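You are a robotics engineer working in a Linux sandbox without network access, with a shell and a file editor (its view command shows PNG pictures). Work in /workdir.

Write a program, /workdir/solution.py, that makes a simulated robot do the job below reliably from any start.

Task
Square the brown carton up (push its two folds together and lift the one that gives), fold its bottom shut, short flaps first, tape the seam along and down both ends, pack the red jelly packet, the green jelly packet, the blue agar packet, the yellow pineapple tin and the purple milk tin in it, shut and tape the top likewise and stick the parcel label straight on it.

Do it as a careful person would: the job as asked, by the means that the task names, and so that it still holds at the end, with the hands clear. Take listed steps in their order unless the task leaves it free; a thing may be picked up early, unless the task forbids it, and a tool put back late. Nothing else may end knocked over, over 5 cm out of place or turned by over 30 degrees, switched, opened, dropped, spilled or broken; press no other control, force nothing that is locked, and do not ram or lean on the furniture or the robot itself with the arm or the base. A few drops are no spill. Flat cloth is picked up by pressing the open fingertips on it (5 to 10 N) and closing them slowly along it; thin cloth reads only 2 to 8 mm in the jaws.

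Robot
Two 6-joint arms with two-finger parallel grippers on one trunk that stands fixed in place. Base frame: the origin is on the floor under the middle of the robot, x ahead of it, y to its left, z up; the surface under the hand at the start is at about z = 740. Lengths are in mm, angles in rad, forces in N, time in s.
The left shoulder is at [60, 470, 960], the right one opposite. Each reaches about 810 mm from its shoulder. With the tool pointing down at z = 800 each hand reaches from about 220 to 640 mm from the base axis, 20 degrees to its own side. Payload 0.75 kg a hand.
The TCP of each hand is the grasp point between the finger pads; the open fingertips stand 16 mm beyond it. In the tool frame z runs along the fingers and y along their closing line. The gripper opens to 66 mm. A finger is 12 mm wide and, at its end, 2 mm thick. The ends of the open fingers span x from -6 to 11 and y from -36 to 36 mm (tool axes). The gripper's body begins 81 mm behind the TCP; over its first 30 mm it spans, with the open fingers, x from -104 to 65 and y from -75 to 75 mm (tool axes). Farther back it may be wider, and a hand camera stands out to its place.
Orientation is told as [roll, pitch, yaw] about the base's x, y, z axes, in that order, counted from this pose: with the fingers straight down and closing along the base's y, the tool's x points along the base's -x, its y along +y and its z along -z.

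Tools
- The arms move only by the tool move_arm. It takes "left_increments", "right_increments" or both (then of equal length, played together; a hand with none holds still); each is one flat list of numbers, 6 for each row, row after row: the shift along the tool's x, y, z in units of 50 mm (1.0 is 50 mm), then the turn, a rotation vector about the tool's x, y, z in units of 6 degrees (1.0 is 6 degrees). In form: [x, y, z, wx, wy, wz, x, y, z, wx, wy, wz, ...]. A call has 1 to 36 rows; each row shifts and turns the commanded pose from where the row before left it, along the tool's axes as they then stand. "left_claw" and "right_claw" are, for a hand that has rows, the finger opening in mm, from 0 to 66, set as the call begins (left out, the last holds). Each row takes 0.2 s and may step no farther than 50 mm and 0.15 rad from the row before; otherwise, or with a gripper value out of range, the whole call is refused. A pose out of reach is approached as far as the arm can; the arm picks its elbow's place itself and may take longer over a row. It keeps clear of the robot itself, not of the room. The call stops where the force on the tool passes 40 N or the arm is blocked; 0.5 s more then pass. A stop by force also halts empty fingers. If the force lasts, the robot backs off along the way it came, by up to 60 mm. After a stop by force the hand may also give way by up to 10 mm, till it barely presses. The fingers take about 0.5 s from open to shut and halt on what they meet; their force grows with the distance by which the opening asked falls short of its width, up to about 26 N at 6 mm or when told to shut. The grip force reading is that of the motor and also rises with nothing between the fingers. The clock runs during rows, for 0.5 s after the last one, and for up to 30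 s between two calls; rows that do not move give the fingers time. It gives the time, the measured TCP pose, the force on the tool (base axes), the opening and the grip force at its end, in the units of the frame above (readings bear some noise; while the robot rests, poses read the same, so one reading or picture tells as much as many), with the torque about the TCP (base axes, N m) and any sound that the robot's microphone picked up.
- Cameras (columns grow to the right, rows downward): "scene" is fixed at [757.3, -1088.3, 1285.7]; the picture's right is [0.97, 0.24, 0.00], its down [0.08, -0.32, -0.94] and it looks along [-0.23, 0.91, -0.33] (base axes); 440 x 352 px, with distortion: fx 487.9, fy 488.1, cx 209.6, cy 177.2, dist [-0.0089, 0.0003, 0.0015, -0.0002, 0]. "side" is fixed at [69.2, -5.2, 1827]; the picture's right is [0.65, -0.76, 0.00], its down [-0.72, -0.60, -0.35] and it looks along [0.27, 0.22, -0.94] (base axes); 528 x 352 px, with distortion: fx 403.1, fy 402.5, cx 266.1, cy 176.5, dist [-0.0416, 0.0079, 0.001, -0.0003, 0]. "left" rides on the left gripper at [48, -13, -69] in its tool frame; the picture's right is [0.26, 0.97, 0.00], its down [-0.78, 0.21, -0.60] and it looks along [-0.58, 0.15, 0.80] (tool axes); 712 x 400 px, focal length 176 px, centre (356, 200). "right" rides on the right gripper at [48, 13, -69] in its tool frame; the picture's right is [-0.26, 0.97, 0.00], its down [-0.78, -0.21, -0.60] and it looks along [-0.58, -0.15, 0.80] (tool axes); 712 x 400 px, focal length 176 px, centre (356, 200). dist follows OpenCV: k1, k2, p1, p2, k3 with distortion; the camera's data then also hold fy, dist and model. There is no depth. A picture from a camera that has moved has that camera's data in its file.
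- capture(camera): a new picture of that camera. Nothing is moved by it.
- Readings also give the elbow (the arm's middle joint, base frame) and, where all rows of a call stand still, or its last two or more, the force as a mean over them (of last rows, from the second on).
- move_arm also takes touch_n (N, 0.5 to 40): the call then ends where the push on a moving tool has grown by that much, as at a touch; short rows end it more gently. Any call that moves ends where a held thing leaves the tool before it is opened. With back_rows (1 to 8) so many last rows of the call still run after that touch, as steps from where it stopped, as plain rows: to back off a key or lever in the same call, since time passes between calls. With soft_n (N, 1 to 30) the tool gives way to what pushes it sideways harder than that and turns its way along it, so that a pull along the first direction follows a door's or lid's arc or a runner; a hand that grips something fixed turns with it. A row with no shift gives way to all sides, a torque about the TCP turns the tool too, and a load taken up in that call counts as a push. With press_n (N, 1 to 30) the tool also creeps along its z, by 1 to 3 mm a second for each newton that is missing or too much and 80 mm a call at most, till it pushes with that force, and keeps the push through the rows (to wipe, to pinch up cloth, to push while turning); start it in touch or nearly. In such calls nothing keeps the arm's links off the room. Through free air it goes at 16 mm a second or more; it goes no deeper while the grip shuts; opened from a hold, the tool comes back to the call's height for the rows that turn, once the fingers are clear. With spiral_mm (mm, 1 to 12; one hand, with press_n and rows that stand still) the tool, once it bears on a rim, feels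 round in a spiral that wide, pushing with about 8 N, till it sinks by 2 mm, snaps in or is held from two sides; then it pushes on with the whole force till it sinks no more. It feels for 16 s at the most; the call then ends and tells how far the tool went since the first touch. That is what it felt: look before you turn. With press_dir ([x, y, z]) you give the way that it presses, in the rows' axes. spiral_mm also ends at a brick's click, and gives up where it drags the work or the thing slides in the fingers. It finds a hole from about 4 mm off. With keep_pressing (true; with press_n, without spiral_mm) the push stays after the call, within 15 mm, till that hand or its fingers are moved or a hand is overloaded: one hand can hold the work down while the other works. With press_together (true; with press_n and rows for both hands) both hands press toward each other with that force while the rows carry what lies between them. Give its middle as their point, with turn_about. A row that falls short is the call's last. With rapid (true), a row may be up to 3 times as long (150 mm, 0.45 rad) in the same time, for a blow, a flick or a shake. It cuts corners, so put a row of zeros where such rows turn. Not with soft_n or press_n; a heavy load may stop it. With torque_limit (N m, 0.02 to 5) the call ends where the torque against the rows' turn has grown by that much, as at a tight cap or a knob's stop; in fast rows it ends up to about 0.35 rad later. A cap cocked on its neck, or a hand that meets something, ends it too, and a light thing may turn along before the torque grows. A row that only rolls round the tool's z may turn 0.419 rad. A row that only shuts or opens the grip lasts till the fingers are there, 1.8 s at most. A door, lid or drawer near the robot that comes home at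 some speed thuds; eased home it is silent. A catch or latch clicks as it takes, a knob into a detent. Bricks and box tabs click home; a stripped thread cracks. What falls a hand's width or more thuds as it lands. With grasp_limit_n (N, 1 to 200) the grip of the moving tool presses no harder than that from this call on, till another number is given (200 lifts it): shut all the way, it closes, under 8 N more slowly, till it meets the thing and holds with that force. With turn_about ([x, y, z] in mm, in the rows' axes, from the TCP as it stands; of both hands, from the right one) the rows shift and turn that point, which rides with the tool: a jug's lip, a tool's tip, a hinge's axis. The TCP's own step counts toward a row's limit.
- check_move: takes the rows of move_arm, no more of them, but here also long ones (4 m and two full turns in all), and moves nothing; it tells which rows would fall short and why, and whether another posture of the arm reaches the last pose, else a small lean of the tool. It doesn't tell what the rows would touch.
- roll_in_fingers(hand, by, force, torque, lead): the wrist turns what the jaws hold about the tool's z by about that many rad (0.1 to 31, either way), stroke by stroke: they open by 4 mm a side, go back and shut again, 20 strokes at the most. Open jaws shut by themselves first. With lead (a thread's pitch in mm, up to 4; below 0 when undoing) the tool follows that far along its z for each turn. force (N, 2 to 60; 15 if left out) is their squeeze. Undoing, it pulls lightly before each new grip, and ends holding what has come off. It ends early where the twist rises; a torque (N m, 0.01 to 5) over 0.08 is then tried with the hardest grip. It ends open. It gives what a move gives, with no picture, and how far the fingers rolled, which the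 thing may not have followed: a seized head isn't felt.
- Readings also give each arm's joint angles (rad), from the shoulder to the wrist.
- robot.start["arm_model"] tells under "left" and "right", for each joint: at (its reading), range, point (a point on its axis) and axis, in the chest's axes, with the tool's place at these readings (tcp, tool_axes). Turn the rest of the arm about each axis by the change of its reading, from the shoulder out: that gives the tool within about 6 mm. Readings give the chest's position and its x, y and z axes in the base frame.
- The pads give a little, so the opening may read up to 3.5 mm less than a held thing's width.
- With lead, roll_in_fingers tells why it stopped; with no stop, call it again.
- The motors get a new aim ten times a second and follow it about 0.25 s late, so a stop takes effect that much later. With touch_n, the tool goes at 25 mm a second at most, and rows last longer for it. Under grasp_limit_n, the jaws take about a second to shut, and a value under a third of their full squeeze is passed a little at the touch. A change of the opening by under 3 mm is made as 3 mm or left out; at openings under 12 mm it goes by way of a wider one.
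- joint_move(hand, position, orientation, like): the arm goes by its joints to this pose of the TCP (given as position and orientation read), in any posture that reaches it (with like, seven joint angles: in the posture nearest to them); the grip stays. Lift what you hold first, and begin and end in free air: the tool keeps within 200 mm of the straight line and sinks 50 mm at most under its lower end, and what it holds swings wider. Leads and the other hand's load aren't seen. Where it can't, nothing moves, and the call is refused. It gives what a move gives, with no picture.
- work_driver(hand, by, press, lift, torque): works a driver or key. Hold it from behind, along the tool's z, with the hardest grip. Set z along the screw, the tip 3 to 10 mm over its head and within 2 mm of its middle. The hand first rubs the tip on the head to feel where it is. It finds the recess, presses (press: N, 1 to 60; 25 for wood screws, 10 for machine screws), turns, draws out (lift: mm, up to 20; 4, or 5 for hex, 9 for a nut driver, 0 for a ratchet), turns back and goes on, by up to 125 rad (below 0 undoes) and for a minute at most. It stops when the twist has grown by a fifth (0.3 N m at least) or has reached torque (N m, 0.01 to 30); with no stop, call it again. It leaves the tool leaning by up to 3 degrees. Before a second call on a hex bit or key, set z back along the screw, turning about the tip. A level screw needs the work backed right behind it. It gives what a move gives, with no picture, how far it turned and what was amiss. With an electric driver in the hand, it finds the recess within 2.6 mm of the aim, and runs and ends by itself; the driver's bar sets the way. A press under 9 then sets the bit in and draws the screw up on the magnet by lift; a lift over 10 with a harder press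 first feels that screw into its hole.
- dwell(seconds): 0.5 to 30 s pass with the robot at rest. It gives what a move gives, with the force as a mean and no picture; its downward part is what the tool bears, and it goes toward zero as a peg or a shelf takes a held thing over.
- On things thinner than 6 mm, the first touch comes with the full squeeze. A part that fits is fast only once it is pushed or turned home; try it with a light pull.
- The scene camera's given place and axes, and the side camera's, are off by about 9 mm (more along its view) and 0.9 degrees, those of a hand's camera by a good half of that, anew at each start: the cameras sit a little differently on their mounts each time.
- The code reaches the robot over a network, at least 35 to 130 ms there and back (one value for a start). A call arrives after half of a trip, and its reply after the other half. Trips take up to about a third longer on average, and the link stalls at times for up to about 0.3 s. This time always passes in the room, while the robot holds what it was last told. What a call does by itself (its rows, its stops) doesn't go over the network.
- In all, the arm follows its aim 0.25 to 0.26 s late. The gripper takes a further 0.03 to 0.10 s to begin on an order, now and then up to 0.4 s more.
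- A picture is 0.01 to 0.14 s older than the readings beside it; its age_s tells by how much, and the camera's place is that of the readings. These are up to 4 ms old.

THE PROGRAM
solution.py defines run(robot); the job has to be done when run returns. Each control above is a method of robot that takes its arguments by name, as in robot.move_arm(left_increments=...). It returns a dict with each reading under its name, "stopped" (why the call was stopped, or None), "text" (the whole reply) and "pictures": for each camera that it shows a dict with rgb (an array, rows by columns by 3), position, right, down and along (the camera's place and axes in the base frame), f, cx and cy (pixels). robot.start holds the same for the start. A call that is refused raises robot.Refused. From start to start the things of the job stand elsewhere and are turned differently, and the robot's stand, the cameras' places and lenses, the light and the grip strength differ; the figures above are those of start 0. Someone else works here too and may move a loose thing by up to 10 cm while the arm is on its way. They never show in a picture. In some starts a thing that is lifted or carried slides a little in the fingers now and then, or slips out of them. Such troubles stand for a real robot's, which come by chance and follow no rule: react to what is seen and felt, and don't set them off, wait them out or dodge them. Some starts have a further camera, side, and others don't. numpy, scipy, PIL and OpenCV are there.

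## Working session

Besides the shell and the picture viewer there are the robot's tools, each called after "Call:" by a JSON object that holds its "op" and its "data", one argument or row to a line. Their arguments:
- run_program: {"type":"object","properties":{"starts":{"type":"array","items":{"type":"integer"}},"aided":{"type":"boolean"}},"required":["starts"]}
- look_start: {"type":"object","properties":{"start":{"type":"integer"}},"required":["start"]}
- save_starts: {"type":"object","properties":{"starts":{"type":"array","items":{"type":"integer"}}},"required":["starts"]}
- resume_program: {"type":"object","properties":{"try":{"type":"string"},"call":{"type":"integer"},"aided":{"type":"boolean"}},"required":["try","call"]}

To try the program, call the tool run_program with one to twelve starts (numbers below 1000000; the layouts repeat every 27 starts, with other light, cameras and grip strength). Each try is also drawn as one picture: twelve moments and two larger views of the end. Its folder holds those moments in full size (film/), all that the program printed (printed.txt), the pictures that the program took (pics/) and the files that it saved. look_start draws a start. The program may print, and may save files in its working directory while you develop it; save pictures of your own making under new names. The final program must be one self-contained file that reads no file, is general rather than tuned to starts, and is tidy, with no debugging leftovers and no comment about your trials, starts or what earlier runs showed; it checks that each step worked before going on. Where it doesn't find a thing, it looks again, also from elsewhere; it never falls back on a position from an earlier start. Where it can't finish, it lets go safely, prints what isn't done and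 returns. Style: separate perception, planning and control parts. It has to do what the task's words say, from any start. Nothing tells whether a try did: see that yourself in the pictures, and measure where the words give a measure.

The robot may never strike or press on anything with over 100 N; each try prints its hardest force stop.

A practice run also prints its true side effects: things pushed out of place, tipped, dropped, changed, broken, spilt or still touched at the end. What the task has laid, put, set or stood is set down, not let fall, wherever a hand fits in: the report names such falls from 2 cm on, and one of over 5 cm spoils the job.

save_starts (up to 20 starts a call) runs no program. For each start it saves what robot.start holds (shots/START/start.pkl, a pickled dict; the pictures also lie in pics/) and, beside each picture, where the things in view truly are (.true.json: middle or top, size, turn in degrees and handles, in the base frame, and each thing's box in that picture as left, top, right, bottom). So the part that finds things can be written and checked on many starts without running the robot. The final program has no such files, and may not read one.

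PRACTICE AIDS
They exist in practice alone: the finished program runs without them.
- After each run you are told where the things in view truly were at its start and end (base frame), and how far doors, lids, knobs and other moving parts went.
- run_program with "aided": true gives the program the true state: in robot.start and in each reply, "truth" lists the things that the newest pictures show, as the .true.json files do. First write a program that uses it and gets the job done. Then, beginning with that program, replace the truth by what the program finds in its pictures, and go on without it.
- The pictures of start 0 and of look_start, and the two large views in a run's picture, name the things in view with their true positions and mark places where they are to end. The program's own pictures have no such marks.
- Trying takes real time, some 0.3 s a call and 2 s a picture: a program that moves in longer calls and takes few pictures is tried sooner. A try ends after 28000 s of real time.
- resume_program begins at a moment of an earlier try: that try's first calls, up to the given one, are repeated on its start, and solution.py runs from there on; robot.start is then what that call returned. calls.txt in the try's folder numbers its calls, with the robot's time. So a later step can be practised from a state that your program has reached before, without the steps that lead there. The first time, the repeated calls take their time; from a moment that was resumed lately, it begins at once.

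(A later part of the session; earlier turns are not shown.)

```bash
cd /workdir && sed -n 1,400p prog/2_plan.py
```

```text
# ======================================================================================
# Planning
# ======================================================================================

# ---- From tool poses to rows of joint angles -------------------------------------------

@dataclass(frozen=True)
class Way:
    """A tool pose to go to, with the push to be exerted there (base axes)."""
    p: np.ndarray
    R: np.ndarray
    push: np.ndarray = field(default_factory=ZERO.copy)
    wrist_up: bool = False
    by_joints: bool = False


@dataclass(frozen=True)
class Row:
    q: np.ndarray
    push: np.ndarray

    def toward(self, other, share):
        return Row(self.q + (other.q - self.q) * share, self.push + (other.push - self.push) * share)


def solve(hand, p, R, wrist_up):
    q = inverse(hand, p, R, wrist_up)
    if q is None:
        raise Unreachable(f'the {hand} hand cannot reach {np.round(p).tolist()}')
    return q


def leg(hand, start, way):
    """The row for each share of the leg from start to way: straight, or by the joints."""
    end = Row(solve(hand, way.p, way.R, way.wrist_up), way.push)
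    if way.by_joints or way.wrist_up != (start.q[4] < 0):
        return lambda share: start.toward(end, share)
    first = forward(hand, start.q)
    spin = rotvec(first.R.T @ way.R)

    def row(share):
        p, R = first.p + (way.p - first.p) * share, first.R @ turn(spin * share)
        return replace(start.toward(end, share), q=solve(hand, p, R, way.wrist_up))
    return row


def pieces(hand, a, b, step, spin):
    """Into how many rows the stretch between two rows has to be cut."""
    pa, pb = forward(hand, a.q), forward(hand, b.q)
    return max(np.linalg.norm(pb.p - pa.p) / step, np.abs(b.q - a.q).max() / 0.2,
               np.linalg.norm(rotvec(pa.R.T @ pb.R)) / (spin * DEG), 1e-3)


def plan_rows(starts, ways, step, spin):
    """Cut the hands' ways into rows; the n-th ways of both hands are reached together."""
    ways = {hand: w if isinstance(w, list) else [w] for hand, w in ways.items()}
    rows = [starts]
    for n in range(max(map(len, ways.values()))):
        legs = {hand: leg(hand, rows[-1][hand], w[min(n, len(w) - 1)]) for hand, w in ways.items()}
        count = int(np.ceil(max(pieces(hand, rows[-1][hand], legs[hand](1), step, spin)
                                for hand in ways)))
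        for k in range(1, count + 1):
            last, new = rows[-1], {hand: legs[hand](k / count) for hand in ways}
            if any(np.abs(new[hand].q - last[hand].q).max() > 2.5 for hand in ways):
                raise Unreachable('a wrist would have to turn past its stop')
            cuts = int(np.ceil(max(pieces(hand, last[hand], new[hand], step, spin)
                                   for hand in ways) / 1.15))
            rows += [{hand: last[hand].toward(new[hand], c / cuts) for hand in ways}
                     for c in range(1, cuts + 1)]
    return rows[1:]


# ---- Ways that many steps share --------------------------------------------------------

def reaching(point, R, contact=(0, 0, TIP), push=ZERO, **options):
    """The way that brings a point of the tool (the fingertips, unless told) to a point."""
    return Way(point - R @ vec(*contact), R, push, **options)


def raised(way, by):
    return replace(way, p=way.p + Z * by, push=ZERO)


def drawn_back(way, by):
    return replace(way, p=way.p - way.R[:, 2] * by, push=ZERO)


def both(steps):
    """A list of {hand: way} as {hand: list of ways}."""
    return {hand: [step[hand] for step in steps] for hand in steps[0]}


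def within_reach(hand, way):
    q = inverse(hand, way.p, way.R, way.wrist_up)
    return q is not None and q[2] > 0.75


def passable(hand, ways):
    """Whether the arm can follow these ways, from the first one on."""
    try:
        plan_rows({hand: Row(solve(hand, ways[0].p, ways[0].R, False), ZERO)}, {hand: ways[1:]}, 10, 6)
    except Unreachable:
        return False
    return all(within_reach(hand, way) for way in ways)


def highest(hand, way, height):
    """The way raised to a height over the table, or as near to that as the arm reaches."""
    for rise in np.arange(TABLE + height - way.p[2], 0, -10):
        if within_reach(hand, raised(way, rise)):
            return raised(way, rise)
    return raised(way, 0)


def getting_clear(hand, way, height):
    """Back along the fingers, as far as the arm reaches, and then up."""
    back = next((w for w in (drawn_back(way, by) for by in (50, 25)) if within_reach(hand, w)), raised(way, 0))
    return [back, highest(hand, back, height)]


def over_the_top(hand, start, end, height):
    """Up, across by the joints and down again."""
    return [highest(hand, start, height), replace(highest(hand, end, height), by_joints=True), end]


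def at_joints(hand, q):
    """A way by the joints; q is given for the right arm and mirrored for the left."""
    posture = forward(hand, for_hand(hand, q))
    return Way(posture.p, posture.R, by_joints=True)


SURVEY = [vec(*q) for q in (
    (0.30, 0.05, 1.75, 0.00, 1.10, 0.10), (0.55, 0.11, 1.87, 0.18, 0.55, -0.43),
    (0.72, -0.09, 2.05, 0.79, 0.33, 0.36), (0.93, 0.12, 1.62, -0.14, 1.31, 1.07),
    (0.01, 0.64, 1.18, 1.06, 1.71, 1.90), (-0.14, 0.52, 1.46, 0.87, 1.63, -0.25),
    (-0.18, 0.58, 1.51, 0.98, 1.69, -1.77), (0.11, 0.52, 1.38, 0.47, 1.76, -2.81),
    (-0.01, -0.09, 2.47, 1.90, 0.55, -2.54), (0.76, 0.35, 1.36, -0.10, 1.14, -2.52),
    (0.35, 0.20, 1.55, 0.00, 1.20, -0.20))]

REST = vec(0.25, -0.15, 1.75, 0.0, 1.25, 0.0)
LOOKOUTS = [REST + vec(swing, 0, 0, 0, 0.2, 0) for swing in (0.5, 0.1, -0.3)]
GLANCES = ((0, 0, 0), (70, 0, 50), (-70, 0, 50), (0, 80, 50), (0, -80, 50), (0, 0, 110))


def glance(point, R, ahead, number):
    """Looking at a point that lies ahead (tool axes); later glances come from other places."""
    return reaching(point, R, vec(*ahead) + GLANCES[number % len(GLANCES)])


# ---- The tape gun on the table ---------------------------------------------------------

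GUN_WEIGHT, GUN_MIDDLE = 4.0, vec(56, 10, 37)
PAD, PAD_HEIGHT = vec(0, 0, 9), 24.0
END_GRIP, TAPE_GRIP = 90.0, 60.0
GUN_TILT, TAPE_LIFT = 53.0, 45.0


def gun_park(goods):
    """A place for the gun beyond whatever stands on the right."""
    return Spot(485, min(-430, min(spot.y for spot in goods) - 135), 0)


def gun_return(home):
    """The gun's own place, or a finger's width off it where the box has come to stand close by."""
    return replace(home, y=home.y - np.clip(home.y + 215, 0, 15))


def gun_held(spot, flipped, grip, rise=0.0, pitch=0.0, nearer=0.0, pad=PAD_HEIGHT):
    """The fingers on the handle, so far from the gun's middle, which is raised about its roller.

    pitch leans the fingers toward the roller; nearer draws the gun along toward the robot.
    """
    s, lever = -1 if flipped else 1, GUN_END + grip
    u = s * (GUN_END - lever * cos(rise) + pad * sin(rise)) - nearer
    return reaching(spot.at(u, 0, lever * sin(rise) + pad * cos(rise)), aim(spot.yaw, s * pitch), PAD)


def gun_raising(spot, flipped):
    """The gun swings in the fingers till it nearly stands on its roller."""
    nearer = -30 if flipped else spot.x - 400
    return [gun_held(spot, flipped, END_GRIP, 65 * k, 15 * k, nearer * k) for k in (0.2, 0.4, 0.6, 0.8, 1)]


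def gun_laying(spot, flipped):
    """The reverse of raising: the roller touches down first and is drawn to its place."""
    nearer = 25 if flipped else max(-25, spot.x - 415)
    return [gun_held(spot, flipped, END_GRIP, rise, 35 * rise / 65, nearer * share, 2 * GUN_AXIS - PAD_HEIGHT)
            for rise, share in ((65, 1), (55, 0.95), (42, 0.9), (28, 0.85), (14, 0.7), (5, 0), (-0.7, 0))]


def gun_taking(spot):
    """The flipped gun swings to its working angle, and from there on turns with the hand."""
    return [gun_held(spot, True, TAPE_GRIP, rise, min(0, 90 - GUN_TILT - rise), -rise / 4)
            for rise in (0, 12, 25, 37, 45, 65)]


def gun_upright(spot):
    return reaching(spot.at(-90, 0, 270), aim(spot.yaw, GUN_TILT), PAD)


# ---- Squaring the carton and standing it up --------------------------------------------

CORNER, FLANK, FINGER_WIDTH = vec(-6, 0, TIP), vec(-6, 0, TIP - 12), 12.0
POKES = ((17, 46), (24, 40), (12, 50))
STOOD_UP, WORK = Spot(393, 0, -90), Spot(405, 0, -48)


def free_stretch(goods):
    """The y of the nearest goods on the right and on the left of the carton."""
    ys = [spot.y for spot in goods]
    return max([-500] + [y for y in ys if y < -100]), min([400] + [y for y in ys if y > 0])


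def squaring_place(goods):
    """Where both arms reach the flat carton's folds and both hands clear the goods."""
    right, left = free_stretch(goods)
    return Spot(430, np.clip((right + 410 + left - 266) / 2, -70, 120), -90)


def tube_place(goods, label):
    return Spot(465, np.clip(min(free_stretch(goods)[1] - 280, label.y - 350), -95, 0), -90)


def pressing_flat(spot, height, push=ZERO):
    """The fingertips on top of the flat carton."""
    return {hand: reaching(spot.at(u, -35, height), aim(spot.yaw + 90 - s * 90, 24), push=push)
            for (hand, s), u in zip(SIDES, (-50, 190))}


def dragging(start, end):
    steps = []
    for share in (0.02, 0.25, 0.5, 0.75, 1):
        now, ahead = (pressing_flat(start.toward(end, k), 10) for k in (share, share + 0.01))
        steps.append({hand: replace(way, push=1.5 * unit(ahead[hand].p - way.p) - 4 * Z) for hand, way in now.items()})
    return both(steps)


def squeezing(a, b, tilts, squeeze, apart=0.0, down=(0, 0), contacts=(CORNER, CORNER)):
    """The left fingertips at a and the right ones at b, pushing toward each other."""
    line = unit(b - a)
    return {hand: reaching(point - s * apart * unit(line * (1, 1, 0)), aim(heading(s * line), tilt), contact,
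                           s * squeeze * line - weight * Z)
            for (hand, s), point, tilt, weight, contact in zip(SIDES, (a, b), tilts, down, contacts)}


def flat_folds(spot, poke, squeeze, lifted=0.0, apart=0.0, down=0.0):
    """The flat carton between the hands; it gives most easily when poked between its layers.

    poke holds the tilts that bring the fingers' corners to that height as they stand on the table.
    """
    left, right = (FINGER_WIDTH * sin(tilt) for tilt in poke)
    a = spot.at(-LENGTH / 2, 0, left + 5 * lifted)
    b = spot.at(LENGTH / 2 + WIDTH - 10 * lifted ** 2, 0, right + 85 * lifted)
    return squeezing(a, b, (poke[0] + 12 * lifted, poke[1] - 14 * lifted), squeeze, apart, (down, down))


def open_folds(spot, shear, tipped, squeeze, apart=0.0, down=0.0):
    """The opened carton between the hands, tipped up about its lower right crease."""
    crease, rise = spot.at(LENGTH / 2, 0, BOARD + min(3, tipped)), shear - tipped
    tilts = max(17 + min(18, tipped), rise - 40), 8 + 0.4 * tipped
    skin = BOARD * sin(rise) * spot.U
    a = crease + LENGTH * (Z * sin(tipped) - spot.U * cos(tipped)) - skin
    b = crease + WIDTH * (Z * sin(rise) + spot.U * cos(rise)) + skin
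    a[2] = max(a[2], TABLE + FINGER_WIDTH * sin(tilts[0]))
    b += spot.U * (TIP - FLANK[2]) * max(0, sin(tilts[1] + rise - 90))
    return squeezing(a, b, tilts, squeeze, apart, (down, 0), (CORNER, FLANK))


def pushing_open(spot, shear):
    """The right fold is pushed up along its arc, as far as the left hand leaves room."""
    return both([open_folds(spot, angle, 0, 3, down=1) for angle in np.linspace(shear, max(shear, 66), 4)])


def overbending(start, end, shear):
    """Card springs back, so it is bent as far past square as it goes."""
    states = ((max(78, shear + 8), 10, 5), (max(94, shear + 16), 28, 5), (115, 42, 5), (135, 50, 6), (135, 50, 13))
    return both([open_folds(start.toward(end, min(1, n / 3)), *state) for n, state in enumerate(states)])


def letting_out(spot):
    return both([open_folds(spot, *state) for state in ((125, 40, 4), (108, 25, 3), (95, 14, 2), (85, 6, 1), (80, 6, 0, 20))])


def pinch(spot, middle, tumble=90.0, tilt=24.0, beyond=0.0):
    """Both hands on the short flaps, or so far beyond; at tumble 0 these point at the robot, at 90 up."""
    up = about(spot.U, -tumble) @ -spot.V
    return {hand: Way(spot.at(-s * (LENGTH + BOARD) / 2, 0, middle) + (SHORT_HINGE + 60 + beyond) * up,
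                      aim(spot.yaw + 90, tilt)) for hand, s in SIDES}


def to_lying_flaps(tube):
    """From the robot's side onto the short flaps of the lying carton."""
    high, near, there = (pinch(spot, HALF_WIDTH, 0, tilt) for spot, tilt in
                         ((tube.shifted(v=-50), 30), (tube, 55), (tube, 65)))
    return [{hand: raised(drawn_back(high[hand], 15), 140) for hand in HANDS},
            {hand: drawn_back(near[hand], 45) for hand in HANDS},
            {hand: drawn_back(there[hand], 25) for hand in HANDS}, there]


def tumbling(start, end):
    return both([pinch(start.toward(end, a / 90), STANDING * sin(a) + HALF_WIDTH * cos(a) + 14 - a / 15, a, 65 - a)
                 for a in range(0, 91, 10)])


def carrying(start, end, middle):
    return both([pinch(start.toward(end, share), middle + 10) for share in (0, 0.25, 0.5, 0.75, 1)])


def in_corners(spot, height, inset, spread=0.0):
    """Closed fingers inside two opposite corners of the open box, pushing outward."""
    return {hand: reaching(spot.at(-s * (LENGTH / 2 - inset - 3), s * (WIDTH / 2 - inset), height),
                           aim(spot.yaw + 48 - s * 45, 14, -s * 45), push=s * spread * unit(spot.V - spot.U))
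            for hand, s in SIDES}


def sliding(start, end):
    return both([in_corners(start, 62, 32)] + [in_corners(start.toward(end, k / 4), 62, 13, 4) for k in range(5)]
                + [in_corners(end, 62, 30), in_corners(end, 130, 32)])


def box_glance(spot, top, number=0, afar=False):
    """Both cameras on the box, each from its own side; from afar they leave room to work at it."""
    azimuth, tilt, distance = (84, 42, 330) if afar else (72, 32, 200)
    return {hand: glance(spot.at(height=top - 40), aim(-s * azimuth, tilt), (-20, 0, distance), number)
            for hand, s in SIDES}


# ---- Flaps -----------------------------------------------------------------------------

@dataclass(frozen=True)
class Box:
    """The opened carton: the left hand has the short flap at -u and the long flap at +v."""
    spot: Spot
    middle: float

    @property
    def top(self):
        return self.middle + LONG_HINGE + BOARD / 2

    def tips(self, u, v, over, azimuth, tilt, down=0.0):
        """The fingertips so far over the shut box's top."""
        return reaching(self.spot.at(u, v, self.top + over), aim(azimuth, tilt), push=-down * Z)

    def on_flap(self, hand, long, angle, radius, R, force=0.0, face=1):
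        """The fingertips on a flap's outer (1) or inner (-1) face."""
        s = dict(SIDES)[hand]
        out, side, hinge = (s * self.spot.V, WIDTH, LONG_HINGE) if long else (-s * self.spot.U, LENGTH, SHORT_HINGE)
        normal = face * (out * cos(angle) + Z * sin(angle))
        point = (self.spot.at(height=self.middle + hinge - 1) + out * (side + BOARD) / 2
                 + radius * (Z * cos(angle) - out * sin(angle)) + 6.5 * normal)
        return reaching(point, R, push=-force * normal)

    def straddling(self, states):
        """Both hands, closing along the box; a state is u, v, height over the top, tilt and push inward."""
        return both([{hand: replace(self.tips(-s * u, v, over, self.spot.yaw + 90, tilt), push=s * force * self.spot.U)
                      for hand, s in SIDES} for u, v, over, tilt, force in states])


OVER_SHORT_FLAP = ((156, 10, 87, 25, 0),)
SHORT_FLAP_IN = ((156, 22, 42, 18, 0), (135, 22, 39, 18, 3), (108, 22, 34, 18, 5.5), (98, 22, 24, 18, 5.5),
                 (100, 22, 7, 18, 3), (101, 22, -30, 18, 0), (103, 22, -30, 18, 0))
OFF_SHORT_FLAP = ((99, 22, 22, 18, 0), (120, 10, 92, 25, 0))


def folding_long(box, hand, start):
    """Closed fingers push a long flap from outside until it lies flat."""
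    R = aim(-dict(SIDES)[hand] * 90, 45)
    return [box.on_flap(hand, True, angle, 56, R, np.interp(angle, (-60, 0, 12, 88), (0, 1.5, 3, 6)))
            for angle in range(start, 91, 15)]


def outside_long(box, hand, v, over):
    """Over a long flap's edge and down on its outer side."""
    s = dict(SIDES)[hand]
    return [box.tips(-s * 20, s * v, 100, -s * 90, 45), box.tips(0, s * v, over, -s * 90, 45)]


def off_long(box, hand):
    s = dict(SIDES)[hand]
    return [box.tips(0, s * 30, 42, -s * 90, 45), box.tips(-s * 30, s * 60, 95, -s * 90, 45)]


def splaying(box, long):
    """From inside, the flaps are bent outward to make room for the hands."""
    def axes(hand):
        return aim(-60 if hand == 'left' else 70, 35) if long else aim(box.spot.yaw + 90, 22)
    steps = [{hand: box.on_flap(hand, long, angle, 55, axes(hand), 2 * (angle <= 0), -1) for hand in HANDS}
             for angle in (20, 0, -20, -40, -60, -80)]
    return both([{hand: raised(way, 45) for hand, way in steps[0].items()}] + steps
                + [{hand: raised(way, 85) for hand, way in steps[-2].items()}])


def on_short(box, hand, angle, radius):
    force = np.interp(angle, (-60, 0, 90), (0, 1.5, 2))
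    return box.on_flap(hand, False, angle, radius, aim(-dict(SIDES)[hand] * 90, 50), force)


def folding_short(box):
    """The splayed short flaps of the full box are pushed in with closed fingers."""
```

```bash
cd /workdir && sed -n 400,660p prog/2_plan.py; cat prog/3_control.py
```

```text
    """The splayed short flaps of the full box are pushed in with closed fingers."""
    outside = [{hand: box.tips(-s * 192, 0, over, -s * 90, 50) for hand, s in SIDES} for over in (115, 14)]
    return both(outside + [{hand: on_short(box, hand, angle, min(62, 63 - angle / 6)) for hand in HANDS}
                           for angle in (-65, -45, -30, -15, 0, 20, 40, 60, 80, 100, 114)])


def off_short(box):
    """The left hand eases its short flap; the right one leaves its own."""
    return {'left': on_short(box, 'left', 97, 40),
            'right': [box.tips(66, 0, 6, 90, 50), box.tips(80, 0, 66, 90, 50)]}


def bridging(box):
    """The right hand's open fingers come down on both short flaps."""
    return [box.tips(u, -35, over, box.spot.yaw + 90, 25)
            for u, over in ((27, 66), (19, 31), (13, 11), (2, -2), (0, -13))]


def to_far_long(box):
    return [box.tips(-75, 0, 16, -90, 50), box.tips(-110, 0, 96, -90, 50), *outside_long(box, 'left', 165, 20)]


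def holding_far_long(box):
    """The left hand folds the far long flap, keeping to its own side, and holds it down."""
    ways = folding_long(replace(box, spot=box.spot.shifted(u=-33)), 'left', -60)
    return ways + [replace(ways[-1], push=-14 * Z)]


def off_bridge(box):
    """The right hand leans away from the left one as it rises."""
    return [box.tips(0, -44, 14, box.spot.yaw + 90, 34), box.tips(8, -95, 70, box.spot.yaw + 100, 40),
            outside_long(box, 'right', 165, 20)[0]]


# ---- Taping ----------------------------------------------------------------------------

# The roller's way: u, v, height over the top, the gun's lean, push along u, push down.
UP_FIRST_END = ((-121, 0, -6, 0, 11, 0), (-122, 0, -4, 5, 2, 0), (-122, 0, 28, 8, 1, 0), (-90, 0, 28, 8, 0.5, 0))
ONTO_SEAM = ((-90, 0, 12, 8, 0.5, 14),)
SEAM_START = ((-70, 0, 12, 8, 2.5, 13),)
ALONG_SEAM = ((0, 0, 12, 15, 2.5, 13), (96, 0, 12, 45, 2.5, 9))
DOWN_SECOND_END = ((100, 0, 13, 58, 3, 0), (138, 0, 13, 62, 3, 0), (138, 0, -11, 66, 1, 2), (121, 0, -13, 68, -8, 1),
                   (121, 0, -58, 68, -8, 2))
CUTTING = ((121, 0, -56, 34, -5, 0),)
OFF_SECOND_END = ((160, 0, -56, 40, 0, 0), (190, -100, 41, 20, 0, 0))
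AT_FIRST_END = ((-123, 0, -57, 0, 0, 0), (-121, 0, -57, -3, 11, 0))


def to_first_end(box):
    return ((-150, -140, 160 - box.top, 0, 0, 0), (-150, -60, max(-57, 75 - box.top), 0, 0, 0), (-140, 0, -57, 0, 0, 0))


def rolling(box, hold, states):
    spot = box.spot
    return [reaching(spot.at(u, v, box.top + over), about(spot.V, lean) @ aim(spot.yaw + 90, hold.tilt), hold.roller,
                     along * spot.U - down * Z) for u, v, over, lean, along, down in states]


def landing(box):
    """The left hand's open fingers press both long flaps down, then lean out of the gun's way."""
    yaw = box.spot.yaw
    return [box.tips(30, 0, over, yaw + swivel, tilt, down) for over, swivel, tilt, down in (
        (85, -18, 28, 0), (46, -18, 28, 2), (8, -18, 28, 8), (7, -42, 35, 6), (7, -60, 50, 6), (5, -65, 55, 17))]


def making_way(box):
    yaw = box.spot.yaw
    return [box.tips(30, 0, 9, yaw - 65, 55), box.tips(30, 15, 51, yaw - 65, 55), box.tips(-10, 110, 91, yaw - 52, 55)]


def steadying(box):
    return [box.tips(-35, 0, over, box.spot.yaw - 27, 45, down) for over, down in ((61, 0), (16, 0), (5, 4), (3, 20))]


SHOWING_GUN = reaching(vec(400, -235, TABLE + 270), aim(75, GUN_TILT), PAD)


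def fit_to_tape(hold):
    return abs(hold.tilt - USUAL_HOLD.tilt) < 7 and np.linalg.norm(hold.roller - USUAL_HOLD.roller) < 20


def gun_glance(number):
    return {'left': glance(SHOWING_GUN.p - 60 * Z, aim(-80, 55), (-30, 0, 250), number)}


def end_glances(box, number):
    """Each camera on the end of the box that lies on its side."""
    return {hand: glance(box.spot.at(-s * 95, 0, box.top - 30), aim(azimuth, 32), (-20, 0, 175), number)
            for (hand, s), azimuth in zip(SIDES, (-65, 85))}


# ---- Turning the box over --------------------------------------------------------------

def by_corners(spot, middle, roll, pitch, apart=1.0, squeeze=0.0, spin=180.0):
    """Open fingers astride two opposite corners; the box is rolled about the line between them."""
    diagonal = HALF_LENGTH * spot.U - HALF_WIDTH * spot.V
    rolled = about(unit(diagonal), roll)
    ways = {}
    for hand, s in SIDES:
        inward = s * unit(spot.U - spot.V)
        R = rolled @ aim(heading(inward), 90 - pitch, -s * spin)
        point = spot.at(height=middle) + rolled @ (-s * diagonal + (33 - apart) * inward - 22 * Z)
        ways[hand] = reaching(point, R, push=s * squeeze * unit(diagonal))
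    return ways


def to_corners(spot):
    """The wrists wind up beforehand, so that they can make the half turn."""
    return ([by_corners(spot, STANDING + 100, 0, 35, 70, spin=spin) for spin in (0, 60, 120, 180)]
            + [by_corners(spot, STANDING, 0, 35, apart) for apart in (45, 4)])


def off_corners(spot):
    return [by_corners(spot, middle, 180, pitch, apart)
            for middle, pitch, apart in ((SITTING - 2, -35, 2), (SITTING + 13, -35, 50), (200, -45, 60))]


def turning_over(start, end):
    aloft = Spot(415, 5, -52)
    return both([by_corners(start, STANDING + 25, 0, 33, squeeze=12)]
                + [by_corners(aloft, 195, roll, 30 - roll / 3, squeeze=12) for roll in range(0, 181, 15)]
                + [by_corners(end, middle, 180, -35, squeeze=12) for middle in (140, 65)])


def turned_over(spot):
    return spot.shifted(yaw=-2 * np.arctan2(HALF_WIDTH, HALF_LENGTH) / DEG)


# ---- Packing ---------------------------------------------------------------------------

@dataclass(frozen=True)
class Cell:
    """A good's place in the box, and how the hand tilts along it and leans off its wall."""
    u: float
    v: float
    tilt: float
    lean: float


CELLS = dict(zip(GOODS, (Cell(62, 33, 28, 19), Cell(62, -33, 28, -19), Cell(-66, -30, 8, -12),
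                         Cell(-70, 32, 8, 19), Cell(-12, 15, 0, 15))))
CARRYING = 215.0


def nearer_hand(spot):
    return 'left' if spot.y > 0 else 'right'


@dataclass(frozen=True)
class Obstacle:
    """A block on the table that the hand has to keep out of."""
    spot: Spot
    length: float
    width: float
    height: float

    def distance(self, points):
        local = (points - self.spot.at(height=self.height / 2)) @ about(Z, self.spot.yaw)
        beyond = np.abs(local) - vec(self.length, self.width, self.height) / 2
        return (np.linalg.norm(np.maximum(beyond, 0), axis=1) + np.minimum(beyond.max(1), 0)).min()


PLATFORM = Obstacle(Spot(100, 0, 0), 200, 1200, 115)


def obstacles(goods, label, gun_spot, box):
    return [Obstacle(spot, good.length, good.width, good.height) for good, spot in goods.items()] + [
        PLATFORM,
        Obstacle(label, LABEL_LENGTH + 10, LABEL_WIDTH + 10, FEEDER + 5),
        Obstacle(label.shifted(u=25), 128, 130, FEEDER + 5),
        Obstacle(gun_spot.shifted(v=17), 2 * GUN_END, 130, 2 * GUN_AXIS),
        Obstacle(box.spot, LENGTH + 120, WIDTH + 10, box.top + 65),
        Obstacle(box.spot, LENGTH + 10, WIDTH + 120, box.top + 65)]


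def hand_points(gap):
    """Points on the outside of the fingers, the gripper's body and the camera (tool axes)."""
    fingers = [(x * np.interp(back, (-TIP, 81), (6, 22)),
                y * (gap / 2 + np.interp(back, (-TIP, 0, 20, 40, 81), (2, 8, 20, 28, 42))), -back)
               for back in np.arange(-TIP, 81, 6) for x in (-1, 1) for y in (-1, 1)]
    body = [(x, y, z) for x in (-30, 0, 30) for y in (-75, -40, 0, 40, 75) for z in (-81, -115, -150)]
    ends = [(x, y, z - back) for x, z in ((-104, -85), (65, -62)) for y in (-30, 0, 30) for back in (0, 35, 70)]
    return np.array(fingers + body + ends)


def opening_for(good):
    return good.width + 11


def grasps(good, spot):
    """Ways to take a good, each with how far it is from the plainest one."""
    tilt = CELLS[good].tilt
    if good.lid:
        usual = -80 if nearer_hand(spot) == 'left' else -20
        options = [(aim(usual + swivel, tilt), 0, abs(swivel) / 30) for swivel in (0, 20, -20, 40, -40, 60)]
    else:
        options = [(about(spot.U, lean) @ aim(spot.yaw + half_turn, tilt + more), back * cos(half_turn),
                    abs(lean) / 12 + abs(more) / 10 + back / 20 + half_turn / 90)
                   for lean in (0, 10, -10, 20, -20) for more in (0, 10, -10) for back in (0, 10)
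                   for half_turn in (0, 180)]
    return [(Way(spot.at(-back, 0, good.height - 1 + 12 * abs(R[2, 1])), R), oddness) for R, back, oddness in options]


def picking(good, spot, around):
    """The plainest grasp that leaves the hand room among the obstacles around."""
    hand, points = nearer_hand(spot), hand_points(opening_for(good))

    def merit(grasp):
        way, oddness = grasp
        swept = np.vstack([points @ way.R.T + drawn_back(way, by).p for by in (0, 28, 55)])
        return min([7] + [obstacle.distance(swept) for obstacle in around]) - oddness
    for way, _ in sorted(grasps(good, spot), key=merit, reverse=True):
        if passable(hand, [drawn_back(way, 85), way, *lifting(hand, way)]):
            return way
    raise Unreachable(f'the {good.name} lies out of reach')


def lifting(hand, way):
    """Straight off the table, then back along the fingers and up past the flaps."""
    return [raised(way, 30), *getting_clear(hand, raised(way, 30), CARRYING)]


def packing(box, good, middle):
    """The way that sets a good into its cell; middle is the good's, in the tool's axes."""
    cell, spot = CELLS[good], box.spot
    height = FLOOR + good.height / 2 + good.width / 2 * sin(abs(cell.lean)) + 3
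    return reaching(spot.at(cell.u, cell.v, height), about(spot.U, cell.lean) @ aim(spot.yaw, cell.tilt), middle)


# ---- The label -------------------------------------------------------------------------

LABEL_V, LABEL_BITE = -30.0, 12.0


def at_label(spot, u, height, tilt=70):
    """The left fingers, one above the other, pointing along the label."""
    return reaching(spot.at(u, 0, height), aim(spot.yaw, tilt, 90), wrist_up=True)


def peeling(label):
    end = LABEL_BITE - LABEL_LENGTH / 2
    return [at_label(label, end - back, FEEDER + up) for back, up in ((45, 22), (0, 2), (30, 12), (100, 42), (120, 102))]


def laying_label(box):
    """The drooping far end touches first; the hand then sinks and draws back."""
    line = box.spot.shifted(v=LABEL_V)
    return [at_label(line, u, box.top + over, tilt) for u, over, tilt in (
        (-26, 95, 70), (-26, 58, 70), (-32, 40, 68), (-40, 23, 65), (-44, 6, 62),
        (-44, 13, 62), (-80, 17, 62), (-130, 65, 62))]


def ready_to_dab(box):
    return box.tips(120, -100, 165, 60, 20)


def dabbing(box, u):
    return [box.tips(u, LABEL_V + v, over, box.spot.yaw + 90, 20, down)
            for v in (-18, 18) for over, down in ((14, 0), (2, 7), (14, 0))]

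# ======================================================================================
# Control
# ======================================================================================

JOINT_STIFFNESS = vec(75, 270, 200, 75, 150, 11) * 1000
MAX_ROWS = 36


class Stopped(Mishap):
    """The robot refused a move or ended it early."""


@dataclass
class Load:
    """What a hand carries, and the point at which it pushes (tool axes)."""
    weight: float = 0.0
    middle: np.ndarray = field(default_factory=ZERO.copy)
    contact: np.ndarray = field(default_factory=ZERO.copy)


class Arm:
    """Turns true joint angles and wanted pushes into commands for one soft arm."""

    def __init__(self, hand, calibration):
        self.hand = hand
        self.calibration = calibration
        self.load = Load()
        self.command = self.goal = self.drag = None

    def true_joints(self, reply):
        return read_joints(reply, self.hand) + self.calibration.joints(self.hand)

    def reset(self, reply):
        """After a stop the arm is told to stay where it is."""
        self.goal, self.drag = Row(self.true_joints(reply), ZERO), np.zeros(6)
        self.command = self.command_for(self.goal)

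    def lead(self, posture, q):
        """How far the command has to lie ahead to make up for sag and friction."""
        upper, fore = np.sin(q[1] + ELBOW_OFFSET), np.sin(q[1] + q[2])
        along = posture.axes @ np.cross(Z, posture.R[:, 2])
        across = posture.axes @ np.cross(Z, posture.R[:, 0])
        sag = vec(0, -17.3 * upper - 8.9 * fore - 3.4 * along[1], -6.9 * fore - 4.9 * along[2],
                  -6.8 * along[3] + 3.4 * across[3], -4.2 * along[4] + 2 * across[4], 0)
        friction = vec(2, 6.5 + 13 * abs(upper), 7 + 2 * along[2], 3.5, 3.5, 3.5)
        return (sag + friction * self.drag) / 1000

    def command_for(self, row):
        posture = forward(self.hand, row.q)
        lift = self.load.weight * Z
        torque = (np.cross(posture.R @ self.load.contact, row.push)
                  + np.cross(posture.R @ self.load.middle, lift))
        give = posture.jacobian(posture.p).T @ np.r_[row.push + lift, torque] / JOINT_STIFFNESS
        q = row.q - self.calibration.joints(self.hand) + self.lead(posture, row.q) + give
        aimed = forward(self.hand, q)
        return aimed.p, aimed.R

    def advance(self, row):
        """The shift and turn, in the robot's units, that lead on to this row."""
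        self.drag = np.clip(self.drag + (row.q - self.goal.q) / 0.004, -1, 1)
        (p0, R0), (p1, R1) = self.command, self.command_for(row)
        shift, spin = R0.T @ (p1 - p0), rotvec(R0.T @ R1)
        shift *= min(1, 49.5 / max(np.linalg.norm(shift), 1e-9))
        spin *= min(1, 0.148 / max(np.linalg.norm(spin), 1e-9))
        self.command, self.goal = (p0 + R0 @ shift, R0 @ turn(spin)), row
        return [*(shift / 50), *(spin / (6 * DEG))]


class Arms:
    """Both arms: plays planned ways and tells how they went."""

    def __init__(self, robot, calibration):
        self.robot = robot
        self.reply = robot.start
        self.arm = {hand: Arm(hand, calibration) for hand in HANDS}
        self.reset()

    def reset(self):
        for arm in self.arm.values():
            arm.reset(self.reply)

    def call(self, control, **arguments):
        try:
            self.reply = control(**arguments)
            reason = self.reply['stopped'] or next((key for key in self.reply if 'out of reach' in key), None)
        except self.robot.Refused as refusal:
            reason = f'refused: {refusal}'
        if reason:
            self.reset()
            raise Stopped(reason)

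    def pose(self, hand):
        return forward(hand, self.arm[hand].true_joints(self.reply))

    def goal(self, hand):
        row = self.arm[hand].goal
        posture = forward(hand, row.q)
        return Way(posture.p, posture.R, row.push, wrist_up=row.q[4] < 0)

    def gap(self, hand):
        return self.reply[hand + '_finger_gap']

    def carry(self, hand, load=None):
        self.arm[hand].load = load or Load()

    def jump(self, hand, q):
        """A move by the joints, after which the commanded pose is known."""
        arm = self.arm[hand]
        arm.goal, arm.drag = Row(q, ZERO), np.zeros(6)
        p, R = arm.command = arm.command_for(arm.goal)
        like = np.insert(for_hand(hand, q), 2, 0.0)
        angles = Rotation.from_matrix(R @ DOWN).as_euler('xyz')
        self.call(self.robot.joint_move, hand=hand, position=p.tolist(), orientation=angles.tolist(),
                  like=like.tolist())

    def move(self, ways, step=25.0, spin=6.0, hold=0, claw=None, grip=None):
        """Play ways ({hand: way or list}) together; claw is one opening or {hand: opening}."""
        rows = plan_rows({hand: self.arm[hand].goal for hand in ways}, ways, step, spin)
        options = {} if grip is None else {'grasp_limit_n': grip}
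        if claw is not None:
            openings = claw if isinstance(claw, dict) else dict.fromkeys(ways, claw)
            options.update({hand + '_claw': float(gap) for hand, gap in openings.items()})
        rows += rows[-1:] * hold
        for first in range(0, len(rows), MAX_ROWS):
            for hand in ways:
                options[hand + '_increments'] = [float(x) for row in rows[first:first + MAX_ROWS]
                                                 for x in self.arm[hand].advance(row[hand])]
            self.call(self.robot.move_arm, **options)

    def travel(self, ways, height, claw=None):
        """Go to poses by way of a height over the table; a wrist that has to flip does so up there."""
        for hand, way in ways.items():
            if way.wrist_up != self.goal(hand).wrist_up:
                self.move({hand: highest(hand, self.goal(hand), height)})
                above = highest(hand, way, height)
                self.jump(hand, solve(hand, above.p, above.R, above.wrist_up))
        self.move({hand: over_the_top(hand, self.goal(hand), way, height) for hand, way in ways.items()},
                  step=40, spin=8, hold=1, claw=claw)

    def rest(self, *hands):
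        self.travel({hand: at_joints(hand, REST) for hand in hands}, 290)

    def stay(self, hands, rows, claw=None, grip=None):
        self.move({hand: self.goal(hand) for hand in hands}, hold=rows - 1, claw=claw, grip=grip)

    def shift(self, hand, by, **options):
        goal = self.goal(hand)
        self.move({hand: replace(goal, p=goal.p + by, push=ZERO)}, **options)

    def wait(self, seconds):
        self.call(self.robot.dwell, seconds=seconds)

    def view(self, hand):
        picture = self.robot.capture(camera=hand)['pictures'][hand]
        return View(hand, read_joints(self.reply, hand), self.gap(hand), picture, self.arm[hand].calibration)
```

```bash
cd /workdir && cat prog/1_see.py | sed -n 1,360p
```

```text
# ======================================================================================
# Perception
# ======================================================================================

# ---- Cameras -------------------------------------------------------------------------

FINGERS_OPEN = ([(0, 116), (130, 130), (305, 136), (322, 160), (190, 400), (0, 400)],
                [(404, 168), (430, 166), (520, 220), (640, 236), (712, 280), (712, 400), (450, 400)])
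FINGERS_ANY = ([(0, 116), (130, 130), (330, 136), (712, 190), (712, 400), (0, 400)],)
CALIBRATION_SPREAD = np.r_[[0.6 * DEG] * 3, [2 * DEG] * 3, [4.0] * 3, [0.35 * DEG] * 3]
VIEW_SPREAD = np.r_[[0.4] * 3, [0.08 * DEG] * 3]


class Calibration:
    """Per hand: six joint offsets, the camera's shift and turn on its mount, and its tint."""

    def __init__(self):
        self.values = {hand: np.zeros(12) for hand in HANDS}
        self.tint = {hand: np.zeros(2) for hand in HANDS}
        self.light = dict.fromkeys(HANDS, 180.0)

    def joints(self, hand):
        return self.values[hand][:6]


class View:
    """One picture of a hand camera, with the joint readings that go with it."""

    def __init__(self, hand, q, gap, picture, calibration):
        self.hand, self.q, self.calibration = hand, q, calibration
        self.rgb = np.asarray(picture['rgb'], np.float32)
        self.f, self.centre = picture['f'], vec(picture['cx'], picture['cy']) - 0.5
        read = forward(hand, q)
        axes = np.column_stack([picture['right'], picture['down'], picture['along']])
        self.mount_p = read.R.T @ (vec(*picture['position']) - read.p)
        self.mount_R = read.R.T @ Rotation.from_matrix(axes).as_matrix()
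        self.free = np.ones(self.rgb.shape[:2], np.uint8)
        for outline in FINGERS_OPEN if gap > 63 else FINGERS_ANY:
            cv2.fillPoly(self.free, [np.array(outline, np.int32)], 0)
        if hand == 'right':
            self.free = self.free[:, ::-1].copy()
        smooth = cv2.GaussianBlur(self.rgb, (0, 0), 0.8) + 3
        self.bright = smooth.max(2)
        self.chroma = np.log(smooth[..., :2] / smooth[..., 1:])
        self.maps = {}
        self.place()

    def place(self):
        values = self.calibration.values[self.hand]
        self.tool = forward(self.hand, self.q + values[:6])
        self.p = self.tool.p + self.tool.R @ (self.mount_p + values[6:9])
        self.R = self.tool.R @ turn(values[9:]) @ self.mount_R

    def twist_by_calibration(self):
        return np.hstack([self.tool.jacobian(self.p), np.kron(np.eye(2), self.tool.R)])

    def project(self, points):
        """Pixels of points; what lies behind the camera lands far outside the picture."""
        seen = (points - self.p) @ self.R
        depth = seen[..., 2:]
        return np.where(depth > 10, self.centre + self.f * seen[..., :2] / np.maximum(depth, 10), -1e4)

    def rays(self, pixels):
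        return np.c_[(pixels - self.centre) / self.f, np.ones(len(pixels))] @ self.R.T

    def shows(self, pixels):
        height, width = self.free.shape
        column, row = np.rint(np.clip(pixels, -1, 9999)).astype(int).T
        inside = (column > 0) & (row > 0) & (column < width - 1) & (row < height - 1)
        return (inside & (self.free[row * inside, column * inside] > 0)).T

    def colour(self, kind):
        """For each pixel, from 0 to 1, how much it looks like this kind of surface."""
        if kind not in self.maps:
            a, b = np.moveaxis(self.chroma - self.calibration.tint[self.hand].astype(np.float32), 2, 0)
            value = COLOURS[kind](a, b, self.bright / self.calibration.light[self.hand]).astype(np.float32)
            if kind in PRINTED:
                value = cv2.morphologyEx(value, cv2.MORPH_CLOSE, np.ones((5, 5), np.uint8))
            self.maps[kind] = value
        return self.maps[kind]

    def sample(self, image, pixels):
        return map_coordinates(image, [pixels[..., 1], pixels[..., 0]], order=1, mode='nearest')

    def colour_at(self, kind, points):
        """The colour's values at points, and which of them are in view."""
        pixels = self.project(points)
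        return self.sample(self.colour(kind), pixels), self.shows(pixels)


# ---- Colours: a = log(red / green) and b = log(green / blue), both less the table's ----

def ramp(value, zero, one):
    return np.clip((value - zero) / (one - zero), 0, 1)


def brownness(a, b, light, most):
    along, off = (0.135 * a + 0.2 * b) / 0.0582, np.abs(0.2 * a - 0.135 * b) / 0.241
    return (ramp(along, 0.15, 0.8) * ramp(along, most + 0.5, most) * ramp(light, 0.1, 0.16)
            * ramp(off - 0.05 * along, 0.08, 0.04))


def hue(direction, width, weak, strong):
    """A colour that lies within width degrees of a direction in the plane of a and b."""
    def likeness(a, b, light):
        along, off = a * cos(direction) + b * sin(direction), b * cos(direction) - a * sin(direction)
        return (ramp(along, weak, strong) * ramp(np.abs(off) - along * np.tan(width * DEG), 0.08, 0.02)
                * ramp(light, 0.05, 0.1))
    return likeness


def whiteness(a, b, light):
    """Cool and bright, and not much duller than its like close by, as a sheen on the feeder is."""
    white = ramp(light, 0.38, 0.6) * ramp(a + b, -0.06, -0.14) * ramp(np.hypot(a, b), 0.4, 0.3)
    brightest = cv2.dilate(cv2.blur(light * white, (5, 5)), np.ones((31, 31), np.uint8))
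    return white * ramp(light / (brightest + 0.01), 0.55, 0.75)


PRINTED = ('red', 'green', 'blue', 'label')
COLOURS = {
    'gun': hue(-6, 14, 0.15, 0.45),
    'hub': lambda a, b, light: ramp(a - b, 0.1, 0.26),
    'red': hue(-14, 14, 0.15, 0.5),
    'green': hue(142, 22, 0.1, 0.35),
    'blue': hue(240, 16, 0.25, 0.45),
    'yellow': hue(79, 10, 0.2, 0.5),
    'purple': hue(-62, 20, 0.15, 0.35),
    'label': whiteness,
    'pale': lambda a, b, light: np.log(light + 0.05) - 3 * np.hypot(a + 0.08, b + 0.08),
    'card': lambda a, b, light: brownness(a, b, light, 1.7),
    'taped card': lambda a, b, light: brownness(a, b, light, 6.0),
    'tape': lambda a, b, light: (brownness(a, b, light, 6.0) - brownness(a, b, light, 2.2)) * ramp(light, 0.3, 0.5),
    'robot': lambda a, b, light: ramp(light, 0.45, 0.35) * ramp(a + b, 0.2, 0.05),
}


def measure_tint(views):
    """The table's colour and brightness as these views of one camera show it."""
    points = np.array([(x, y, TABLE) for x in range(320, 680, 12) for y in range(-500, 500, 12)], float)
    found = []
    for view in views:
        pixels = view.project(points)
        column, row = pixels[view.shows(pixels)].astype(int).T
        found.append(np.c_[view.chroma[row, column], view.bright[row, column]])
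    found = np.concatenate(found)
    found = found[found[:, 2] > 0.6 * np.percentile(found[:, 2], 70)]
    warmth = found[:, 0] + found[:, 1]
    table = found[np.abs(warmth - np.percentile(warmth, 35)) < 0.1]
    return np.median(table[:, :2], axis=0), float(np.median(table[:, 2]))


# ---- Shapes: a model is a list of (prism, axes, place) ---------------------------------

class Prism:
    """A convex outline, counter-clockwise in x and y, drawn out along z.

    One that isn't coloured only hides what lies behind it.
    """

    def __init__(self, outline, low, high, spacing, coloured=True):
        self.coloured = coloured
        outline = np.array(outline, float)
        n = len(outline)
        sides = np.roll(outline, -1, 0) - outline
        outward = np.c_[sides[:, 1], -sides[:, 0], np.zeros(n)] / np.linalg.norm(sides, axis=1)[:, None]
        self.normals = np.vstack([outward, -Z, Z])
        self.offsets = np.r_[(outward[:, :2] * outline).sum(1), -low, high]
        points, directions, faces = [], [], []
        for i in range(n):
            a, b = outline[i], outline[(i + 1) % n]
            for start, end, pair in ((vec(*a, low), vec(*b, low), (i, n)),
                                     (vec(*a, high), vec(*b, high), (i, n + 1)),
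                                     (vec(*a, low), vec(*a, high), (i, (i - 1) % n))):
                count = int(round(np.linalg.norm(end - start) / spacing))
                points += [start + (end - start) * (k + 0.5) / count for k in range(count)]
                directions += [unit(end - start)] * count
                faces += [pair] * count
        self.points, self.directions, self.faces = map(np.array, (points, directions, faces))

    def rim(self, eye):
        """Which edge points lie on the outline as seen from eye."""
        facing = self.normals @ eye > self.offsets
        return (facing[self.faces[:, 0]] != facing[self.faces[:, 1]]) & self.coloured

    def depth(self, eye, rays):
        """How far along each ray it is met; infinite where it isn't."""
        slope = rays @ self.normals.T
        reach = (self.offsets - self.normals @ eye) / np.where(np.abs(slope) < 1e-9, 1e-9, slope)
        enter = np.where(slope < 0, reach, 0).max(1)
        return np.where(enter < np.where(slope >= 0, reach, np.inf).min(1), enter, np.inf)


def block(xs, ys, zs, spacing=6.0, coloured=True):
    corners = [(xs[0], ys[0]), (xs[1], ys[0]), (xs[1], ys[1]), (xs[0], ys[1])]
    return Prism(corners, *zs, spacing, coloured)


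def drum(radius, zs, x=0.0, y=0.0, coloured=True):
    corners = [(x + radius * cos(a), y + radius * sin(a)) for a in range(0, 360, 10)]
    return Prism(corners, *zs, radius * 10 * DEG, coloured)


def standing(shapes, spot, height=0.0):
    return [(shape, about(Z, spot.yaw), spot.at(height=height)) for shape in shapes]


def depth_of(model, eye, rays):
    return np.min([shape.depth((eye - p) @ R, rays @ R) for shape, R, p in model], axis=0)


# The carton: inner length and width, board, flap length, and the hinges' heights over its middle.
LENGTH, WIDTH, BOARD, FLAP = 210.0, 150.0, 3.5, 75.5
LONG_HINGE, SHORT_HINGE = 45.5, 42.0
HALF_LENGTH, HALF_WIDTH = LENGTH / 2 + BOARD, WIDTH / 2 + BOARD
STANDING, SITTING, FLOOR = LONG_HINGE + FLAP, LONG_HINGE + BOARD / 2, 2 * BOARD
WALLS = [block((0, side), (-BOARD, 0), (-hinge, hinge))
         for side, hinge in ((LENGTH, LONG_HINGE), (WIDTH, SHORT_HINGE))]
FLAPS = [block((4, side - 4), (-BOARD / 2, BOARD / 2), (0, FLAP)) for side in (LENGTH, WIDTH)]


def carton(spot, middle, shear=90.0, flaps=(0, 0, 0, 0)):
    """The carton with its middle so high over the table, or lying on a long wall (None).

    flaps are the upper ones' angles, inward from upright: near, right, far and left.
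    """
    across = WIDTH * vec(cos(shear), sin(shear), 0)
    corners = [-X * LENGTH / 2, X * LENGTH / 2, X * LENGTH / 2 + across, -X * LENGTH / 2 + across]
    if middle is None:
        R, p = about(Z, spot.yaw) @ about(X, 90), spot.at(height=BOARD + 1)
    else:
        R = about(Z, spot.yaw)
        p = spot.at(height=middle) - R @ across / 2
    model = []
    for i, (corner, way) in enumerate(zip(corners, (0, shear, 180, 180 + shear))):
        wall, hinge = R @ about(Z, way), (LONG_HINGE, SHORT_HINGE)[i % 2]
        start = p + R @ corner
        model.append((WALLS[i % 2], wall, start))
        model.append((FLAPS[i % 2], wall @ about(X, -flaps[i]), start + wall @ vec(0, -BOARD / 2, hinge)))
        model.append((FLAPS[i % 2], wall @ about(X, -90 if middle == SITTING else 180),
                      start + wall @ vec(0, -BOARD / 2, -hinge)))
    return model


# The tape gun, in its own axes: x along the handle toward the roller, z along the roll's axle.
GUN_END, GUN_AXIS, HUB, ROLLER = 153.0, 29.0, (39, 27), vec(144, -33, -5)
GUN_SWAP = 168.0  # between a flipped and an unflipped gun whose handles lie in the same place
HANDLE = Prism([(10.2, -12), (10.2, 12), (7.5, 15), (-7.5, 15), (-10.2, 12), (-10.2, -12), (-7.5, -15),
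                (7.5, -15)], -148.5, -19, 4.0)
GUN_PARTS = [drum(36.5, (25.5, 26), *HUB), drum(53, (-25, 24), *HUB, coloured=False),
             block((-40, 100), (-16, 46), (-29, -26), coloured=False)]


def gun(R, p):
    return [(HANDLE, R @ np.column_stack([Y, Z, X]), p)] + [(shape, R, p) for shape in GUN_PARTS]


def lying_gun(spot, flipped):
    """The gun with its roller ahead along the spot's u, or turned end over end."""
    return gun(about(Z, spot.yaw) @ about(Y, 180 * flipped), spot.at(height=GUN_AXIS))


@dataclass(frozen=True)
class Hold:
    """How the gun lies in the fingers: its angle to them, and its middle in the tool's axes."""
    tilt: float
    x: float
    z: float

    @property
    def R(self):
        return about(Y, self.tilt - 90)

    @property
    def roller(self):
        return vec(self.x, 0, self.z) + self.R @ ROLLER

    def model(self, tool):
        return gun(tool.R @ self.R, tool.p + tool.R @ vec(self.x, 0, self.z))


USUAL_HOLD = Hold(53.0, 47.0, 40.0)


@dataclass(frozen=True)
class Good:
    """A thing to be packed; a tin has the radius of its lid's coloured middle."""
    name: str
    length: float
    width: float
    height: float
    lid: float = 0.0

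    @property
    def kind(self):
        return self.name.split()[0]

    def shapes(self):
        x, y, z = self.length / 2, self.width / 2, self.height
        if self.lid:
            return [drum(self.lid, (z - 0.5, z))]
        return [block((-x, x), (-0.42 * y, y), (z - 0.5, z), 3), block((-x, 0.5 - x), (-y, y), (0, z), 3),
                block((x - 0.5, x), (-y, y), (0, z), 3),
                block((1 - x, x - 1), (1 - y, y - 1), (0, z - 1), coloured=False)]


GOODS = (Good('red jelly packet', 75, 50, 30), Good('green jelly packet', 75, 50, 30),
         Good('blue agar packet', 70, 42, 24), Good('yellow pineapple tin', 52, 52, 36, lid=22.7),
         Good('purple milk tin', 48, 48, 34, lid=21.5))
LABEL_LENGTH, LABEL_WIDTH, FEEDER = 114.0, 76.0, 75.0
LABEL = [block((-LABEL_LENGTH / 2, LABEL_LENGTH / 2), (-LABEL_WIDTH / 2, LABEL_WIDTH / 2), (-0.2, 0), 4)]


# ---- Fitting a model's outline to pictures ---------------------------------------------

@dataclass
class Outline:
    """Points on a model's outline in one view."""
    part: np.ndarray
    local: np.ndarray
    pixels: np.ndarray
    outward: np.ndarray

    def points(self, model):
        R, p = (np.array([piece[i] for piece in model]) for i in (1, 2))
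        return np.einsum('nij,nj->ni', R[self.part], self.local) + p[self.part]


def outline_of(view, model):
    """The outline of a model's coloured parts, as far as it is in view."""
    coloured, others = ([piece for piece in model if piece[0].coloured == flag] for flag in (True, False))
    rims = [shape.rim((view.p - p) @ R) for shape, R, p in model]
    part = np.concatenate([np.full(rim.sum(), i) for i, rim in enumerate(rims)])
    local = np.concatenate([shape.points[rim] for (shape, _, _), rim in zip(model, rims)])
    along = np.concatenate([shape.directions[rim] @ R.T for (shape, R, _), rim in zip(model, rims)])
    points = Outline(part, local, None, None).points(model)
    pixels = view.project(points)
    tangent = view.project(points + along) - pixels
    size = np.linalg.norm(tangent, axis=1)
    keep = np.flatnonzero(view.shows(pixels) & (size > 0.1) & (size < 30))
    normal = tangent[keep, ::-1] * (1, -1) / size[keep, None]
    ahead, behind = (depth_of(coloured, view.p, view.rays(pixels[keep] + k * normal)) < np.inf
                     for k in (0.7, -0.7))
    normal[ahead] *= -1
    good = (ahead != behind) & (depth_of(coloured, view.p, view.rays(pixels[keep] + 3 * normal)) == np.inf)
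    if others:
        good &= depth_of(others, view.p, points[keep] - view.p) > 0.98
    keep = keep[good]
    return Outline(part[keep], local[keep], pixels[keep], normal[good])


def find_edges(view, outline, kind, reach):
    """How far outward of each outline point the colour ends, and how clearly (0 to 1)."""
    offsets = np.arange(-reach - 3, reach + 4)
    line = outline.pixels[:, None] + offsets[:, None] * outline.outward[:, None]
    inside = view.sample(view.colour(kind), line)
    barred = ~view.shows(line)
    if kind != 'label':
        barred |= view.sample(view.colour('robot'), line) > 0.5
    score = (inside[:, :-6] + inside[:, 1:-5] - inside[:, 5:-1] - inside[:, 6:]) / 2
```

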